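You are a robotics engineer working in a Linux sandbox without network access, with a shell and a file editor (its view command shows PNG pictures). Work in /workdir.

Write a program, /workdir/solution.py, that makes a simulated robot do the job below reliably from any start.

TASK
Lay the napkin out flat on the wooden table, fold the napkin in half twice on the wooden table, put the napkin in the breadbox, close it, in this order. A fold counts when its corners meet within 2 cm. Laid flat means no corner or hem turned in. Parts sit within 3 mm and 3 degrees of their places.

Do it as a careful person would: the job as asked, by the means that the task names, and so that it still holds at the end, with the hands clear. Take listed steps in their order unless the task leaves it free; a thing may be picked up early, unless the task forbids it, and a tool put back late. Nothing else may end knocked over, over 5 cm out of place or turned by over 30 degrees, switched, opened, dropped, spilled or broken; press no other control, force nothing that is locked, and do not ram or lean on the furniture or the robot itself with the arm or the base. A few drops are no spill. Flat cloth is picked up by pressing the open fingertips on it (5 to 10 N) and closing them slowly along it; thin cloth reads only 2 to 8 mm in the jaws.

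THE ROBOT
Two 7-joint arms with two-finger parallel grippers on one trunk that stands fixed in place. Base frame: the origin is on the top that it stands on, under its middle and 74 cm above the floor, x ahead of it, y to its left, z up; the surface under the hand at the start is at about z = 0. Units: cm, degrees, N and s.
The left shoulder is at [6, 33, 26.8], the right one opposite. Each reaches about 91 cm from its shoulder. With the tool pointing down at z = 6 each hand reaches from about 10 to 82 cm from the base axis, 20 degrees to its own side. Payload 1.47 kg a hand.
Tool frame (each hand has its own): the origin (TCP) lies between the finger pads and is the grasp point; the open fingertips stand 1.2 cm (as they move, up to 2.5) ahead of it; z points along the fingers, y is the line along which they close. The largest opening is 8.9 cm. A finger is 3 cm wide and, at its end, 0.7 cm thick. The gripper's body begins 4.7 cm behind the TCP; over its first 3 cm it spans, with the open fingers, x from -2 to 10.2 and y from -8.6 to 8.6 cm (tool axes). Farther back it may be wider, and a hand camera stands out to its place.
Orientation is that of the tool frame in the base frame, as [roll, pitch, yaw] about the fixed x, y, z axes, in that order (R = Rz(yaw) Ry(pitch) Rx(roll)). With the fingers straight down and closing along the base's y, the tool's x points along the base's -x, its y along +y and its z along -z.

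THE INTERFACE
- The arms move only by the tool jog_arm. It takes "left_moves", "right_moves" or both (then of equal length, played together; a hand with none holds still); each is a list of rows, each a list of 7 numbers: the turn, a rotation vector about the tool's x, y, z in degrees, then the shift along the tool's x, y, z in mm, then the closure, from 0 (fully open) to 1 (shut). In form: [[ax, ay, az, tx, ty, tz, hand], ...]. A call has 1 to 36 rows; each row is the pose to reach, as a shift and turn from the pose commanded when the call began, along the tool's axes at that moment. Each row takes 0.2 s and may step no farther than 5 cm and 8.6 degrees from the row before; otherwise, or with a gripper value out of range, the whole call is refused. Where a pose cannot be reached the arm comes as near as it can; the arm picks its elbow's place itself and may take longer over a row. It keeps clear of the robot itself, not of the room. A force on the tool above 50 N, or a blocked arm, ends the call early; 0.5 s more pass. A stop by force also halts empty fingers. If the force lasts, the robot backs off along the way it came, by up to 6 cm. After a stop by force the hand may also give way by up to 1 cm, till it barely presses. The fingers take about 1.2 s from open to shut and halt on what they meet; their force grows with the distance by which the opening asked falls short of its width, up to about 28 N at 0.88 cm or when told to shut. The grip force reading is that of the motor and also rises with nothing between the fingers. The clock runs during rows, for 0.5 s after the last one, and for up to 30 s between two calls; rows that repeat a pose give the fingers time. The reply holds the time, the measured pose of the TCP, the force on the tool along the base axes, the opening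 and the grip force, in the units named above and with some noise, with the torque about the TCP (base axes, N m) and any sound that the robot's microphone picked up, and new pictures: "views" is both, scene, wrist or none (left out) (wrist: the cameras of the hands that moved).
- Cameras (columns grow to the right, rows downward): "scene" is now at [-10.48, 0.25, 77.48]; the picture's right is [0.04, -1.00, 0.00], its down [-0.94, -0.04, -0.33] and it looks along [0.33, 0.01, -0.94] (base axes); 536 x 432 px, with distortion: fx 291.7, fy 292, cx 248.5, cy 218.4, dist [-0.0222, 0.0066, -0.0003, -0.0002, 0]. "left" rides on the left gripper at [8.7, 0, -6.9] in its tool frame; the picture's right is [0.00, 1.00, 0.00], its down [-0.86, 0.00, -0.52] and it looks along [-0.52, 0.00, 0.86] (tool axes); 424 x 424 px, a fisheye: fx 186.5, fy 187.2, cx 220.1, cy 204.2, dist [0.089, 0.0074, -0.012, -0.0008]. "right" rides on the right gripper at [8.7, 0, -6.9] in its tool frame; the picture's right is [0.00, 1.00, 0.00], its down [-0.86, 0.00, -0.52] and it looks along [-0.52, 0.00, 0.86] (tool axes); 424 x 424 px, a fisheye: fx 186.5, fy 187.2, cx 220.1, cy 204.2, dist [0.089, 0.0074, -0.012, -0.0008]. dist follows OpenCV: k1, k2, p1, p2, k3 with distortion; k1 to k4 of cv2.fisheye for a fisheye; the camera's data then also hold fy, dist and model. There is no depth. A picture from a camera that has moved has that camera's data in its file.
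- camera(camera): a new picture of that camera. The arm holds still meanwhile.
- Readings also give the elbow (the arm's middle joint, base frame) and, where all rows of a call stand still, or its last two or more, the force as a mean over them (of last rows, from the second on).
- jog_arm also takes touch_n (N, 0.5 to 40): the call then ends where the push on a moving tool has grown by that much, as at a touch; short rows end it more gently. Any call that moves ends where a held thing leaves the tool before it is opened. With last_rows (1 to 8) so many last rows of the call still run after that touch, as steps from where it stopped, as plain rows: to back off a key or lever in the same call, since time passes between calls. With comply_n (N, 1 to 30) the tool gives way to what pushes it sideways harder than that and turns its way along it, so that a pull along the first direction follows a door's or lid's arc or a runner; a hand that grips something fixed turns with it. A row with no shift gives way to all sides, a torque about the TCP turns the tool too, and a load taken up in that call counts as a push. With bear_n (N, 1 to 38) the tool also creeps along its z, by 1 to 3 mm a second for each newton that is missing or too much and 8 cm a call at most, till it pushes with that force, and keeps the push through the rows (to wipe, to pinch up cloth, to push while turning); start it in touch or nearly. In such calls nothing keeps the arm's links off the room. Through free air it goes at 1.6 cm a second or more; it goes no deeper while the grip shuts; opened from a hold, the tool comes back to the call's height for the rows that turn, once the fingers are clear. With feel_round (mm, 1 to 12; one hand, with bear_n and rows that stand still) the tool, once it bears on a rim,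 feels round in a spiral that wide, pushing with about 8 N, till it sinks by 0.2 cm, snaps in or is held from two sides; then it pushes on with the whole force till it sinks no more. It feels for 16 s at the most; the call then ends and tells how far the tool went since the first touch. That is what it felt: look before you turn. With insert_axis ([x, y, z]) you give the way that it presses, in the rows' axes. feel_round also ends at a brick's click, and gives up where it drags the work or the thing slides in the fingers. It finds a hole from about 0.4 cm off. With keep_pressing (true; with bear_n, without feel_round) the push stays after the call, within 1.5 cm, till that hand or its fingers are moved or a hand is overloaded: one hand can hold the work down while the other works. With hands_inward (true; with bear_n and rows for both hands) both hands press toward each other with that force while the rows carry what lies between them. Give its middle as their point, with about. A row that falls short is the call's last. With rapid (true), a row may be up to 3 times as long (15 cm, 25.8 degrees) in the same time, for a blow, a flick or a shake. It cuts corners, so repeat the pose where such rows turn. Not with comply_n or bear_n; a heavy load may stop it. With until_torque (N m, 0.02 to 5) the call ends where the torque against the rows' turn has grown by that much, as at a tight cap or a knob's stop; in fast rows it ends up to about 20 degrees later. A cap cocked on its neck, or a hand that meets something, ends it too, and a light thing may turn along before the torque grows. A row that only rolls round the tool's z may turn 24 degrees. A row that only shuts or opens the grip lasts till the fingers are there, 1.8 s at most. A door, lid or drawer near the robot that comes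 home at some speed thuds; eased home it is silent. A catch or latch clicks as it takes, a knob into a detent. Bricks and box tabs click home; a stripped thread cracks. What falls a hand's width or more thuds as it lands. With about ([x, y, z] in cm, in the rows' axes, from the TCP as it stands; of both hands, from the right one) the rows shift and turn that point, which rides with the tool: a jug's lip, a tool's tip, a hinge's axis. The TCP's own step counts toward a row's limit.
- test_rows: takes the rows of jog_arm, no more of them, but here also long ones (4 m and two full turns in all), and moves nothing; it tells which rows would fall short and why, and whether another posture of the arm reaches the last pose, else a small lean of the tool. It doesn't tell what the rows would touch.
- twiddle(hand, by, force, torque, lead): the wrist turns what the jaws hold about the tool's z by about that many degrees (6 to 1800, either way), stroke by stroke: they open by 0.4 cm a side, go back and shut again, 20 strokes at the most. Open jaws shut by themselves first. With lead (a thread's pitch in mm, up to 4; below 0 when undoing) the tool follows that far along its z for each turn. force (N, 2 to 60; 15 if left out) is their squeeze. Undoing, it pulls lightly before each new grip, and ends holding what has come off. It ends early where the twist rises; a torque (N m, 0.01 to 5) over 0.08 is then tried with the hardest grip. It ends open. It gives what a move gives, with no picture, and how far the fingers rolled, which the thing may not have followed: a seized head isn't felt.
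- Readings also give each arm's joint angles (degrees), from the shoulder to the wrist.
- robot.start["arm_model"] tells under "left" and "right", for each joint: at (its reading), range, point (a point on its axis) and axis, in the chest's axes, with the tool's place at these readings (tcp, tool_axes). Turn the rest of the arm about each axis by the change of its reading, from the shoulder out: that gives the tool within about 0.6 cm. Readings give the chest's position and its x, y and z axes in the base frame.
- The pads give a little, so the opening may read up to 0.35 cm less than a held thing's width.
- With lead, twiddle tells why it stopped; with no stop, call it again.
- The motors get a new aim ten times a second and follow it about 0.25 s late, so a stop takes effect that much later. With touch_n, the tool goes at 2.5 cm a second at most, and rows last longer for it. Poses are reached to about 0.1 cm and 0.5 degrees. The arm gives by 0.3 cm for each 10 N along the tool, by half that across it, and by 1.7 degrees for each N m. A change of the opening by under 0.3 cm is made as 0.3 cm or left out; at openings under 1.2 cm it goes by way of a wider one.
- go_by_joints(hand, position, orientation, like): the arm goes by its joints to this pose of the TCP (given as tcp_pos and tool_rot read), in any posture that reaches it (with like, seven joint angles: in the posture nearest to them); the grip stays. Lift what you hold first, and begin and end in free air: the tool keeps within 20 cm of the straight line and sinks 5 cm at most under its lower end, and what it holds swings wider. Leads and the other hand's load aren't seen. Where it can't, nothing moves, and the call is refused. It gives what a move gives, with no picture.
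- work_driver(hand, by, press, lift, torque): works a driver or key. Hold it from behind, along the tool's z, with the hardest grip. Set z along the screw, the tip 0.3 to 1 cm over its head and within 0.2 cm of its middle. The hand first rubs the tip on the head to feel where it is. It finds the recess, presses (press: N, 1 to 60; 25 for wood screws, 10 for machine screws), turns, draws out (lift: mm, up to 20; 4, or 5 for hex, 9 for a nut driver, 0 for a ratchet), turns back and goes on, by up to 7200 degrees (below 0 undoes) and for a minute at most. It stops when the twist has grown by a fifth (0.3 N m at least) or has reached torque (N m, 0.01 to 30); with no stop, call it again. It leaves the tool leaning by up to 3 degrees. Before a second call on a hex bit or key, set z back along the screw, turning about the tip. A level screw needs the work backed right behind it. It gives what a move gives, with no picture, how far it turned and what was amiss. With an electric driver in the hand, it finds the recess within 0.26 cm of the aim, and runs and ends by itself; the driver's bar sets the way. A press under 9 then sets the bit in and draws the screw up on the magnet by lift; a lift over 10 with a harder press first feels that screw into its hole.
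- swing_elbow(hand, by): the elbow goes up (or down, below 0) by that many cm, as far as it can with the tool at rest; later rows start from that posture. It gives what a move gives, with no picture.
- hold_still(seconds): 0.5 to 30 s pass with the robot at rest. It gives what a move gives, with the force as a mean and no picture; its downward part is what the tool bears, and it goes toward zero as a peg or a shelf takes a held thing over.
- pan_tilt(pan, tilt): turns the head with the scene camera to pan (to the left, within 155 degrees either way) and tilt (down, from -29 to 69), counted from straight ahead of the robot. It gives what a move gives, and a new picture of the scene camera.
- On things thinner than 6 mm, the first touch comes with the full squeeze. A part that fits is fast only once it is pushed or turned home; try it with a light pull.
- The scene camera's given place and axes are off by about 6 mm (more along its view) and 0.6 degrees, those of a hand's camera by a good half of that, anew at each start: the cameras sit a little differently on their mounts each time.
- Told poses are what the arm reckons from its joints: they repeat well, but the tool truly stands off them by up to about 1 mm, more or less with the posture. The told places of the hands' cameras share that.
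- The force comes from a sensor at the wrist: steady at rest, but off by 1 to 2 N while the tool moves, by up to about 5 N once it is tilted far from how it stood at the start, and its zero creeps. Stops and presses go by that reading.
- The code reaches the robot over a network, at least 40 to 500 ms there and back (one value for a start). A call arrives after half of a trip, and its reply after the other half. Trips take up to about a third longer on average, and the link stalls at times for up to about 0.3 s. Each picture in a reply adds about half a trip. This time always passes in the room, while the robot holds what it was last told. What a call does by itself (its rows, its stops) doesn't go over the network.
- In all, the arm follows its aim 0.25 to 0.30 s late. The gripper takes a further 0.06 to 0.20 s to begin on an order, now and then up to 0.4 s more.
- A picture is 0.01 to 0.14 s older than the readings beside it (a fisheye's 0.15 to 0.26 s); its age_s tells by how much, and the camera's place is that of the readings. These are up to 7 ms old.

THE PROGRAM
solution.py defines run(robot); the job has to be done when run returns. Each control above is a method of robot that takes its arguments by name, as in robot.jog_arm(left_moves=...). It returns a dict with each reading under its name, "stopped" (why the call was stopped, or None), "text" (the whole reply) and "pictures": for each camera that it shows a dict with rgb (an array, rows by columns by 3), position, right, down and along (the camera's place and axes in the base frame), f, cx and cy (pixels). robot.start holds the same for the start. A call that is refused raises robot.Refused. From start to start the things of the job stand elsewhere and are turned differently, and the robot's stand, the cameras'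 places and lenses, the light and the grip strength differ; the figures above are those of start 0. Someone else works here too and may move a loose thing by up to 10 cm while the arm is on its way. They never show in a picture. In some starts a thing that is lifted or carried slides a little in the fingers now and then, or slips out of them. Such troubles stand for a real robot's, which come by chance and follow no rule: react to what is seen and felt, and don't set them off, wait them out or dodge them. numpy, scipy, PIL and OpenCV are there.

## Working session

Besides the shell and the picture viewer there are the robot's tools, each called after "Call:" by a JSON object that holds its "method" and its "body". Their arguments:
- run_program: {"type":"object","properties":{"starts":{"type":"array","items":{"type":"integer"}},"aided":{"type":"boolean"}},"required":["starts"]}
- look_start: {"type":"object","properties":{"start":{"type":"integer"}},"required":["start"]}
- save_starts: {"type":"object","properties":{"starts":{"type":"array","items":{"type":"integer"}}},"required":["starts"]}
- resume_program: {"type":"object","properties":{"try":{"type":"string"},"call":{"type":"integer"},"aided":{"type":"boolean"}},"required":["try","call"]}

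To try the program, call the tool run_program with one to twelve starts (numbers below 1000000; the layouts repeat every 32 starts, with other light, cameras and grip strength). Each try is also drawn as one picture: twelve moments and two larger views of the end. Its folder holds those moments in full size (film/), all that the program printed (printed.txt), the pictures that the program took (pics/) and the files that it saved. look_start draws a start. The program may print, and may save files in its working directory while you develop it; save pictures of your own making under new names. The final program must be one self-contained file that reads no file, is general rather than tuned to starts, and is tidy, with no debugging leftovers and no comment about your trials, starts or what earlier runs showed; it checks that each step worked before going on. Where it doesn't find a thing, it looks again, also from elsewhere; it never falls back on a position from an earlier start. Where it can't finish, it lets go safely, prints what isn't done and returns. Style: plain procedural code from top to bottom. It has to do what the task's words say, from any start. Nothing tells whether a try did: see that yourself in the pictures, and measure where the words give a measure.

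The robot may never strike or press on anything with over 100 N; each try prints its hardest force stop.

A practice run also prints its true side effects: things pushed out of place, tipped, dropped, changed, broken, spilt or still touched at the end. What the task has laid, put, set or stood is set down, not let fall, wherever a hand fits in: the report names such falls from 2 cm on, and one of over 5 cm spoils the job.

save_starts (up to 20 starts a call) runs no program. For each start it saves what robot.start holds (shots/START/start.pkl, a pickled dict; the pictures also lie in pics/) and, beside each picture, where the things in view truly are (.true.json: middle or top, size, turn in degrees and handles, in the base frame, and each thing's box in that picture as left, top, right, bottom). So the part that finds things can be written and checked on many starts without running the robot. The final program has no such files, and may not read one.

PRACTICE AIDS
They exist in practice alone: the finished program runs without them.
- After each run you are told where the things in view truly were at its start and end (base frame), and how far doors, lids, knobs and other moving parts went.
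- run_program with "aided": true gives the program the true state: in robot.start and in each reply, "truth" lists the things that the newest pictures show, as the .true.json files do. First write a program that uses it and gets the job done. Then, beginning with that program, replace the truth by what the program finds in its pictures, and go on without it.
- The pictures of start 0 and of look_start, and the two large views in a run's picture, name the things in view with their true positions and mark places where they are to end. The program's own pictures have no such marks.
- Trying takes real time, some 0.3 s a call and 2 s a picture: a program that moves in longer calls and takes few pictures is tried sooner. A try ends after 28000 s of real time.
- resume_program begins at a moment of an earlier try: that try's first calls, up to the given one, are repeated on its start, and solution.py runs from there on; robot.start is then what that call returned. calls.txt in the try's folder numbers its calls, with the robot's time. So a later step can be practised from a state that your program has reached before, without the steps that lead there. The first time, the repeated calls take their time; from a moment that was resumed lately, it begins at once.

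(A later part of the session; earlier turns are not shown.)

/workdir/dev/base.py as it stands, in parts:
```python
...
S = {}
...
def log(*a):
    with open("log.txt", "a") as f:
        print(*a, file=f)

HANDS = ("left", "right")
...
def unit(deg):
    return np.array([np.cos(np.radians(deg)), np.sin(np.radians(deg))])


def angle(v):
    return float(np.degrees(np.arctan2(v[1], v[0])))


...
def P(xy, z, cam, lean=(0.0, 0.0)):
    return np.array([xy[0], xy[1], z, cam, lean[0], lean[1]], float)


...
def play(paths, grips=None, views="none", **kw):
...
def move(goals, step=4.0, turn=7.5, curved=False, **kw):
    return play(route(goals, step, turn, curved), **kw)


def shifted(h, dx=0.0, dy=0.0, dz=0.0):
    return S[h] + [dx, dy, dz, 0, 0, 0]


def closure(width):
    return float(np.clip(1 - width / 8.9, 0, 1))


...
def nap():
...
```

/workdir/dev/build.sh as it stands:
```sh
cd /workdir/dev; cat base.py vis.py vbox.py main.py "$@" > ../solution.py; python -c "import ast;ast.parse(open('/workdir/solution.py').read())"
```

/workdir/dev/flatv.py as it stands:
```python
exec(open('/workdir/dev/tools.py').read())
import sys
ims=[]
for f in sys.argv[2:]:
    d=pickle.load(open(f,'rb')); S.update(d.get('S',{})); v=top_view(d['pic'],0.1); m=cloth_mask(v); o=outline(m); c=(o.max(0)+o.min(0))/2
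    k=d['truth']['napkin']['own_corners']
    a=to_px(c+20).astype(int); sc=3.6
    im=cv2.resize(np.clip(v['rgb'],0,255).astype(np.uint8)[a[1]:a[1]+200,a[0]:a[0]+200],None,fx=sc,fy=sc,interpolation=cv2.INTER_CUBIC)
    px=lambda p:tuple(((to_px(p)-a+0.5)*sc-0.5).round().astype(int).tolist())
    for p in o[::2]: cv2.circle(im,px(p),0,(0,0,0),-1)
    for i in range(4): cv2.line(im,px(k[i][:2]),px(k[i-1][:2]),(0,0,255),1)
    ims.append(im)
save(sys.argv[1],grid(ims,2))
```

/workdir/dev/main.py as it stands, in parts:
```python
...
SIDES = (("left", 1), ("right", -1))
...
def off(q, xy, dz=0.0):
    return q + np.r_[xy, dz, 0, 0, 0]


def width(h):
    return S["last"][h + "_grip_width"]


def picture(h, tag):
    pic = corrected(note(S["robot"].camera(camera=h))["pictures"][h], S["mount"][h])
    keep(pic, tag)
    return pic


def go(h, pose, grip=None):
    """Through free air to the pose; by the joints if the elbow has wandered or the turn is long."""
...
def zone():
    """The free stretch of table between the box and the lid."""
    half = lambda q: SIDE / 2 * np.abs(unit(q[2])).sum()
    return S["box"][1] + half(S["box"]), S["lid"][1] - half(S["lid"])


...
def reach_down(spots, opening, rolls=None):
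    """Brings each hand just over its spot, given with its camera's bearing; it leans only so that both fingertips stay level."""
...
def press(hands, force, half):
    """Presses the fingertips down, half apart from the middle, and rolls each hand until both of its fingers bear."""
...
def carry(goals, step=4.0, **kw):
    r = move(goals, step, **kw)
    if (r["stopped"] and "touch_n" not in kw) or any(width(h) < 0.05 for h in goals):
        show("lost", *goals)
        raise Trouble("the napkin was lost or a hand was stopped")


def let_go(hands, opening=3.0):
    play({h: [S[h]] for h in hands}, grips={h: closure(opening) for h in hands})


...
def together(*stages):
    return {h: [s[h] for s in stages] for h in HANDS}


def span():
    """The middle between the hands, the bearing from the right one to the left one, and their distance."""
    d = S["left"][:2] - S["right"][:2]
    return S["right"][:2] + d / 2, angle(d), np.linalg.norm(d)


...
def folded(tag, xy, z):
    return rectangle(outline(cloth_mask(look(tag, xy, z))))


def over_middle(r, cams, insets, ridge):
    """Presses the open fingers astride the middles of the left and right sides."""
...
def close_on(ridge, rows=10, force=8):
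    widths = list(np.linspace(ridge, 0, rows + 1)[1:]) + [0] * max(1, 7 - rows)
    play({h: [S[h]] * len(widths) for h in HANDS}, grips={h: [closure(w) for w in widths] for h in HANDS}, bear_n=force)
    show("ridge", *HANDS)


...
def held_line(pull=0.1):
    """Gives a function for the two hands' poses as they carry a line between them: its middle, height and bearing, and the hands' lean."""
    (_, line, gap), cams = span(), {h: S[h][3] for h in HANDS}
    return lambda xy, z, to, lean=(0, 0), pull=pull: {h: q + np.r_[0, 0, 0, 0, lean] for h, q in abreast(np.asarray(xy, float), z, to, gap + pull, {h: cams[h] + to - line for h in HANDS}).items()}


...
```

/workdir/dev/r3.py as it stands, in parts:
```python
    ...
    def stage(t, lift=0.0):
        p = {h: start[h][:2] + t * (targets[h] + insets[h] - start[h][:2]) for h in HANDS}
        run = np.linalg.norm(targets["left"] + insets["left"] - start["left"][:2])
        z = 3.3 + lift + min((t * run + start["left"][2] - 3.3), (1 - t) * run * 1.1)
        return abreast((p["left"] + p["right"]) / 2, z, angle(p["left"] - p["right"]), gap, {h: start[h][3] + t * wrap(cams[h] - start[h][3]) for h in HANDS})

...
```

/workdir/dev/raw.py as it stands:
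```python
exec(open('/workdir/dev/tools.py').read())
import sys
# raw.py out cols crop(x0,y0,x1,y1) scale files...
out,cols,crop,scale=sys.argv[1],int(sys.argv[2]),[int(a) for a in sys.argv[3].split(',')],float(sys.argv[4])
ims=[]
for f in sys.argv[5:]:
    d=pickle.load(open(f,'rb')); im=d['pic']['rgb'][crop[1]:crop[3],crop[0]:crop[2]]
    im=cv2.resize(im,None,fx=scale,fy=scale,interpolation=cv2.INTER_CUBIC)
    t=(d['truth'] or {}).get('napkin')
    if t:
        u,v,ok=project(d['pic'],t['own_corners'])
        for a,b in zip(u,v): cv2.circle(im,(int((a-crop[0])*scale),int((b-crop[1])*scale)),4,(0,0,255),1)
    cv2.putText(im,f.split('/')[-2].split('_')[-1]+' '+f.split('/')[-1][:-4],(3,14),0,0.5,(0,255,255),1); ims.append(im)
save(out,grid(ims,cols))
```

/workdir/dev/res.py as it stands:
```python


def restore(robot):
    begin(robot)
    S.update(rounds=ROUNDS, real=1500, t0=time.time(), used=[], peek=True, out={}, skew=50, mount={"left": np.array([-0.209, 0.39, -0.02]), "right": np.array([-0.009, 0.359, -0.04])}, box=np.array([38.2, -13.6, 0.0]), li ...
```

```bash
cd /workdir; R=runs/039_start0; grep -v SHORT $R/log.txt | cut -c1-200; python dev/flatv.py /tmp/a.png $R/k*_Aend.pkl $R/k*_Bend.pkl;  python dev/raw.py /tmp/b.png 4 130,130,310,340 2.2 $R/k*_Bp*.pkl $R/k*_Bh7.pkl
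```

```text
[u01] call=2 t=419.6 real=3
     napkin [[19.6, 14.7, 0.1], [19.8, 48.8, 0.1], [54.1, 49.3, 0.1], [53.5, 15.6, 0.3]] 1.0 0.7 apart [33.7 33.9 34.1 34.3 47.3 48.9]
   rect {45: [53.7, 48.9], 135: [19.6, 49.4], -135: [19.6, 15.2], -45: [53.5, 15.2]} yaw 0 sides [34.1 34.2 33.9 33.7] short [ 0.5  0.7 -0.2  0.6] area 1155 dent 0.5
   spots {'left': array([36.75754588, 47.54228912]), 'right': array([36.66425009, 16.79999263])} 89.8
     press left -0.37 z 2.39 right 0.09 z 2.40
[ridge] call=8 t=444.5 real=56
     left [37.  47.6  2.6 89.6 -0.3 -0.3] force=[-1.6, 0.5, 7.9] moment=[-0.07, -0.12, 0.02] grip_width=0.25 elbow=[11.6, 35.7, 55.92]
     right [36.7 17.1  2.6 90.1 -0.3 -0.6] force=[-1.0, -0.3, 7.9] moment=[0.02, 0.0, 0.02] grip_width=0.48 elbow=[20.4, -16.19, 46.7]
  == Ap gap 30.55 F [-1.6, 0.5, 7.9] [-1.0, -0.3, 7.9] w 0.25 0.48 rel0 [[0.5, 34.3, 0.0], [29.9, 35.1, 0.0], [29.5, 0.9, 0.2]] d12 [29.4  0.8  0. ]
  == Ah4 gap 30.91 F [-0.8, 0.5, -0.8] [-0.1, -0.2, -0.6] w 0.25 0.2 rel0 [[34.0, -0.2, -0.9], [35.1, -0.1, -1.0], [1.2, -1.0, -0.5]] d12 [ 1.1  0.1 -0.1]
  == Ah8 gap 31.42 F [-0.9, 0.4, -0.6] [-0.1, -0.2, -0.3] w 0.25 0.2 rel0 [[34.1, 0.0, -0.9], [35.1, 0.1, -1.0], [1.2, -1.1, -0.4]] d12 [ 1.   0.1 -0.1]
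  == Ah12 gap 31.73 F [-0.8, 0.4, -0.8] [-0.2, -0.3, -0.5] w 0.25 0.2 rel0 [[34.2, -0.3, -1.0], [35.2, -0.2, -1.1], [1.2, -1.2, -0.5]] d12 [ 1.   0.1 -0.1]
  == Ah16 gap 32.15 F [-0.9, 0.5, -1.1] [0.0, -0.2, -0.2] w 0.25 0.2 rel0 [[34.1, -0.5, -0.9], [35.1, -0.4, -1.0], [1.1, -1.3, -0.5]] d12 [ 1.   0.1 -0.1]
  == Ah10 gap 31.63 F [-0.5, 0.3, -0.4] [0.1, -0.2, -0.3] w 0.25 0.2 rel0 [[34.1, -0.3, -1.0], [35.1, -0.2, -1.1], [1.2, -1.3, -0.5]] d12 [ 1.   0.1 -0.1]
  == Ad gap 31.70 F [-0.7, 0.5, -0.4] [-0.1, 0.2, -0.2] w 0.25 0.2 rel0 [[34.3, 1.1, 0.0], [35.2, 1.1, 0.0], [0.8, -0.2, 0.0]] d12 [0.9 0.  0. ]
[Aend] call=28 t=473.5 real=205
     napkin [[17.9, 21.5, 0.1], [52.2, 22.6, 0.1], [53.1, 22.6, 0.1], [18.8, 21.4, 0.1]] 0.51 1.1 apart [ 0.9  0.9 33.4 34.3 34.3 35.2]
   rect {45: [52.5, 22.7], 135: [18.0, 21.9], -135: [18.7, 4.9], -45: [53.0, 5.7]} yaw 1 sides [34.6 17.  34.3 17. ] short [0.5 0.4 0.3 0.3] area 585 dent 0.4
   spots {'left': array([35.3389485 , 20.50915249]), 'right': array([35.8946843 ,  5.11263781])} 92.1
     press left 0.27 z 1.99 right -0.34 z 1.79
  == Bo gap 14.96 F [-2.6, 1.5, 9.6] [-1.0, -1.7, 9.0] w 7.73 7.73 rel0 [[34.2, 1.0, 0.0], [35.1, 1.0, 0.0], [0.8, -0.2, 0.0]] d12 [0.9 0.  0. ]
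  == Bp30 gap 15.02 F [-0.6, -0.7, 6.7] [0.5, -0.2, 5.9] w 3.0 3.0 rel0 [[29.7, 0.5, 0.0], [30.8, 0.4, 0.0], [0.8, -0.2, 0.0]] d12 [ 1.1 -0.1  0. ]
  == Bp16 gap 14.95 F [-1.9, -0.4, 7.6] [-0.3, -0.2, 8.1] w 1.65 1.57 rel0 [[28.3, 0.5, 0.0], [29.8, 0.2, 0.0], [0.7, -0.2, 0.0]] d12 [ 1.5 -0.3  0. ]
  == Bp0 gap 14.98 F [-2.7, 0.8, 7.6] [-0.7, -0.7, 7.8] w 0.81 0.25 rel0 [[27.8, 0.4, 0.0], [29.4, 0.2, 0.0], [0.7, -0.1, 0.0]] d12 [ 1.6 -0.2  0. ]
  == Bh2 gap 15.15 F [-0.6, 0.3, -0.2] [-0.1, -0.2, -0.3] w 0.28 0.2 rel0 [[1.2, 0.1, 0.4], [1.5, -1.0, -2.1], [0.1, -1.5, -1.8]] d12 [ 0.3 -1.1 -2.5]
  == Bh6 gap 15.54 F [-1.1, 0.1, -0.6] [0.0, 0.1, -0.5] w 0.28 0.2 rel0 [[0.9, 0.1, 0.2], [1.2, -1.0, -2.2], [0.0, -1.5, -1.8]] d12 [ 0.3 -1.1 -2.4]
  == Bh10 gap 15.98 F [-0.8, -0.8, -0.5] [-0.3, 0.4, -0.5] w 0.28 0.2 rel0 [[0.6, -0.2, 0.2], [0.9, -1.4, -2.2], [0.0, -1.8, -1.8]] d12 [ 0.3 -1.2 -2.4]
  == Bh7 gap 15.78 F [-0.6, 0.2, -0.6] [-0.2, 0.0, -0.5] w 0.28 0.2 rel0 [[0.7, 0.0, 0.2], [1.0, -1.2, -2.2], [0.1, -1.6, -1.8]] d12 [ 0.3 -1.2 -2.4]
   STOPPED: stopped in row 18 (left hand): the arm was blocked (arm near the robot's body); the commanded pose is now the measured one ('left', array([ 40.,  20.,   4.,  90., -17.,   9.]), [11.19, 32.
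[lost] call=50 t=517.1 real=509
     left [ 40.1  20.2   4.1  90.5 -17.2   9. ] force=[-0.8, 0.2, -0.6] moment=[-0.02, -0.13, 0.01] grip_width=0.28 elbow=[11.19, 32.59, 56.11]
     right [ 40.    4.6   4.2 -89.6 -17.2  -0.1] force=[-0.9, 0.3, -0.3] moment=[-0.01, -0.13, -0.02] grip_width=0.2 elbow=[16.4, -22.21, 52.5]
   TROUBLE: the napkin was lost or a hand was stoppedTraceback (most recent call last):
  File "/workdir/dev/flatv.py", line 5, in <module>
    d=pickle.load(open(f,'rb')); S.update(d.get('S',{})); v=top_view(d['pic'],0.1); m=cloth_mask(v); o=outline(m); c=(o.max(0)+o.min(0))/2
                  ~~~~^^^^^^^^
FileNotFoundError: [Errno 2] No such file or directory: 'runs/039_start0/k*_Bend.pkl'
```

```bash
cd /workdir; R=runs/039_start0; grep -E "SHORT|STOPPED" $R/log.txt | cut -c1-500; tail -3 $R/calls.txt | cut -c1-300; python dev/raw.py /tmp/b.png 4 130,130,310,340 2.2 $R/k*_Bp*.pkl $R/k*_Bh7.pkl
```

```text
   SHORT right 0.6927330261335608 [20.9 29.4 21.   0.6  0.  -3.4] [20.9 29.2 20.3  0.8  0.4 -3. ] ["left joints allow a turn about the tool's z of: [180.0, -170.0]", "right joints allow a turn about the tool's z of: [100.0, -130.0]"]
   SHORT right 0.6564680569979879 [ 57.4   4.8  20.  -90.    0.    0. ] [ 57.2   4.6  19.4 -90.    0.1   0.2] ["left joints allow a turn about the tool's z of: [310.0, -80.0]", "right joints allow a turn about the tool's z of: [50.0, -330.0]"]
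   STOPPED: stopped in row 18 (left hand): the arm was blocked (arm near the robot's body); the commanded pose is now the measured one ('left', array([ 40.,  20.,   4.,  90., -17.,   9.]), [11.19, 32.59, 56.11], [-76.6, 3.1, 97.8, 165.7, 10.0, -4.6, 101.0]) ('right', array([ 40.,   5.,   4., -90., -17.,  -0.]), [16.4, -22.21, 52.5], [44.2, 20.1, 5.5, 128.3, -37.3, 24.8, 171.9])
233 511.6 s jog_arm
234 512.0 s camera
235 517.1 s jog_arm
```

View /tmp/b.png

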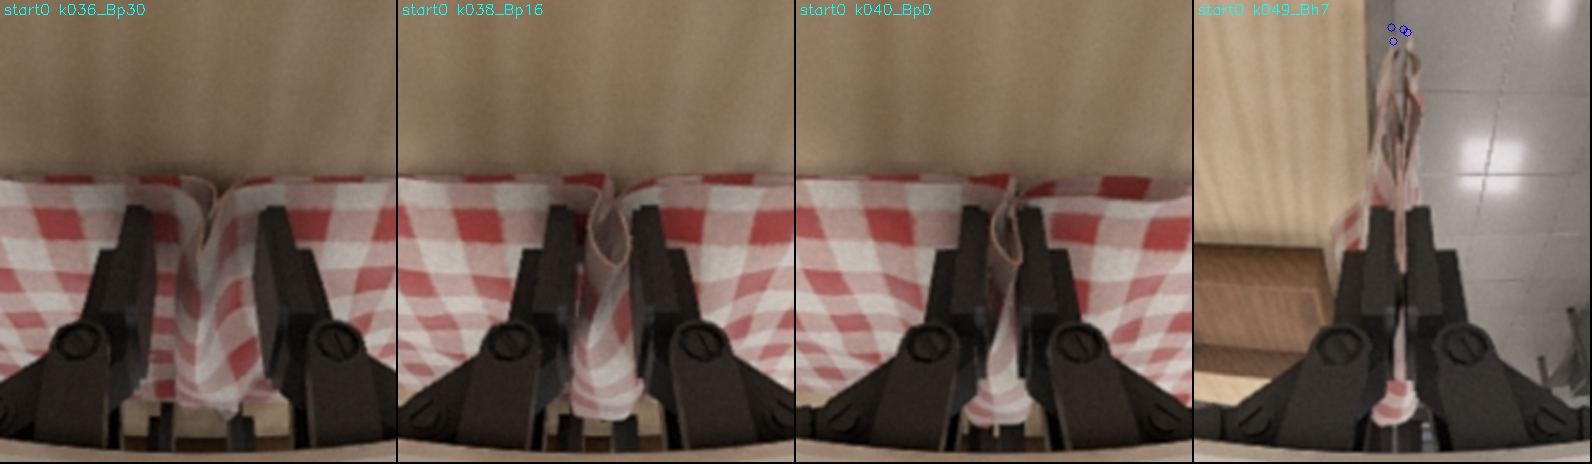

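```bash
cd /workdir/dev; sed -n '208,218p' ../runs/039_start0/calls.txt; cat > r8.py <<'EOF'


def state(tag, h="left"):
    picture(h, tag)
    k = np.array(S["truth"]["napkin"]["own_corners"])
    r = S["last"]
    log("  ==", tag, "gap %.2f" % span()[2], "w", width("left"), width("right"), "k0", k[0], "rel0", (k[1:] - k[0]).round(1).tolist(), "d12", (k[2] - k[1]).round(1), "top", S["truth"]["napkin"]["top_z"])


def run(robot):
    restore(robot)
    S["peek"] = False
    try:
        x, y = S["edge"] - 18, zone()[0] + 8
        r = folded("Aend", [x - 2, y + 8], 24)
        ends = {h: (r["corners"][45 * s] + r["corners"][135 * s]) / 2 for h, s in SIDES}
        line = angle(ends["left"] - ends["right"])
        h, ridge = "left", 2.6
        reach_down({h: (ends[h] - unit(line) * 7, line)}, ridge)
        state("Xo")
        press([h], 7, ridge / 2 + 0.35)
        widths = [1.8, 1.0, 0, 0, 0]
        play({h: [S[h]] * len(widths)}, grips={h: [closure(w) for w in widths]}, bear_n=7)
        state("Xc")
        q = S[h]
        move({h: [off(q, [0, 0], 1.2), off(q, -1.6 * unit(line), 1.2), off(q, -1.6 * unit(line), 0.3)]}, 1)
        state("Xm")
        let_go([h], 3)
        move({h: shifted(h, dz=5)})
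        state("Xr")
        ridge = 5.2
        over_middle(r, {"left": 0, "right": 180}, {"left": -0.5, "right": -0.2}, ridge)
        state("Bo")
        close_on(ridge, 6)
        state("Bp")
        (mid, line, _), stage = span(), held_line(0.2)
        x, y = S["edge"], zone()[0] + 14
        carry(together(stage(mid, 19, line), stage([x + 3, y], 20, 90), stage([x + 3, y], 20, 90)), 2.5)
        state("Bh")
        carry(together(*[stage([x + s, y], z, 90) for s, z in ((3, 9), (-1, 6.5), (-8, 4.6), (-20, 3.3))]), 2)
        state("Bd")
        let_go(HANDS, 2.2)
        state("Bo2")
        play({h: [S[h]] * 2 for h in HANDS}, grips=dict.fromkeys(HANDS, 1))
        state("Bc2")
        box, yaw = S["box"][:2], S["box"][2]
        ahead = unit(yaw)
        carry(together(stage([x - 17, y], 10, 90), stage([x - 10, y], 22, 90), stage(box + 14.5 * ahead, 25, 90 + yaw), stage(box + 14.5 * ahead, 25, 90 + yaw)), 2.5)
        state("Ch")
        carry(together(*[stage(box + s * ahead, z, 90 + yaw) for s, z in ((14.5, 19), (12, 15), (6, 11.5), (-1, 7.5), (-7, 4.2), (-7, 4.2))]), 2)
        state("Cd")
        let_go(HANDS, 3.0)
        move({h: shifted(h, dz=12) for h in HANDS}, 2.5)
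        go("right", P([36, box[1] - 24], 24, -45), 0)
        go("left", P(box - [4, 0], 19, 0), 0)
        picture("left", "stowed"); nap()
    except Trouble as e:
        log("   TROUBLE:", e)
EOF
sh build.sh res.py r8.py
```

```text
208 465.0 s camera
209 466.6 s jog_arm
210 468.9 s jog_arm
211 471.1 s jog_arm
212 473.5 s jog_arm
213 473.7 s camera
214 477.3 s jog_arm
215 479.6 s jog_arm
216 480.6 s jog_arm
217 483.2 s jog_arm
218 485.3 s jog_arm
```

```bash
cd /workdir/dev; ls; wc -l base.py vis.py vbox.py main.py r8.py; cat r8.py
```

```text
base.py
base_v1.py
base_v4.py
brief.sh
build.sh
e1.py
e2.py
e3.py
e4.py
e5.py
e6.py
e7.py
e8.py
e9.py
edit.py
flatv.py
hems.py
main.py
main_v1.py
main_v2.py
main_v3.py
main_v4.py
main_v5.py
mkres.py
mock.py
mock2.py
mock3.py
mock4.py
mont.py
pol.py
r1.py
r2.py
r3.py
r4.py
r5.py
r6.py
r7.py
r8.py
raw.py
res.py
stages.py
stg.py
t_edge.py
t_sq.py
tip.py
tools.py
vbox.py
vbox_v1.py
vis.py
x.py
  213 base.py
  163 vis.py
  139 vbox.py
  719 main.py
   58 r8.py
 1292 total


def state(tag, h="left"):
    picture(h, tag)
    k = np.array(S["truth"]["napkin"]["own_corners"])
    r = S["last"]
    log("  ==", tag, "gap %.2f" % span()[2], "w", width("left"), width("right"), "k0", k[0], "rel0", (k[1:] - k[0]).round(1).tolist(), "d12", (k[2] - k[1]).round(1), "top", S["truth"]["napkin"]["top_z"])


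def run(robot):
    restore(robot)
    S["peek"] = False
    try:
        x, y = S["edge"] - 18, zone()[0] + 8
        r = folded("Aend", [x - 2, y + 8], 24)
        ends = {h: (r["corners"][45 * s] + r["corners"][135 * s]) / 2 for h, s in SIDES}
        line = angle(ends["left"] - ends["right"])
        h, ridge = "left", 2.6
        reach_down({h: (ends[h] - unit(line) * 7, line)}, ridge)
        state("Xo")
        press([h], 7, ridge / 2 + 0.35)
        widths = [1.8, 1.0, 0, 0, 0]
        play({h: [S[h]] * len(widths)}, grips={h: [closure(w) for w in widths]}, bear_n=7)
        state("Xc")
        q = S[h]
        move({h: [off(q, [0, 0], 1.2), off(q, -1.6 * unit(line), 1.2), off(q, -1.6 * unit(line), 0.3)]}, 1)
        state("Xm")
        let_go([h], 3)
        move({h: shifted(h, dz=5)})
        state("Xr")
        ridge = 5.2
        over_middle(r, {"left": 0, "right": 180}, {"left": -0.5, "right": -0.2}, ridge)
        state("Bo")
        close_on(ridge, 6)
        state("Bp")
        (mid, line, _), stage = span(), held_line(0.2)
        x, y = S["edge"], zone()[0] + 14
        carry(together(stage(mid, 19, line), stage([x + 3, y], 20, 90), stage([x + 3, y], 20, 90)), 2.5)
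        state("Bh")
        carry(together(*[stage([x + s, y], z, 90) for s, z in ((3, 9), (-1, 6.5), (-8, 4.6), (-20, 3.3))]), 2)
        state("Bd")
        let_go(HANDS, 2.2)
        state("Bo2")
        play({h: [S[h]] * 2 for h in HANDS}, grips=dict.fromkeys(HANDS, 1))
        state("Bc2")
        box, yaw = S["box"][:2], S["box"][2]
        ahead = unit(yaw)
        carry(together(stage([x - 17, y], 10, 90), stage([x - 10, y], 22, 90), stage(box + 14.5 * ahead, 25, 90 + yaw), stage(box + 14.5 * ahead, 25, 90 + yaw)), 2.5)
        state("Ch")
        carry(together(*[stage(box + s * ahead, z, 90 + yaw) for s, z in ((14.5, 19), (12, 15), (6, 11.5), (-1, 7.5), (-7, 4.2), (-7, 4.2))]), 2)
        state("Cd")
        let_go(HANDS, 3.0)
        move({h: shifted(h, dz=12) for h in HANDS}, 2.5)
        go("right", P([36, box[1] - 24], 24, -45), 0)
        go("left", P(box - [4, 0], 19, 0), 0)
        picture("left", "stowed"); nap()
    except Trouble as e:
        log("   TROUBLE:", e)
```

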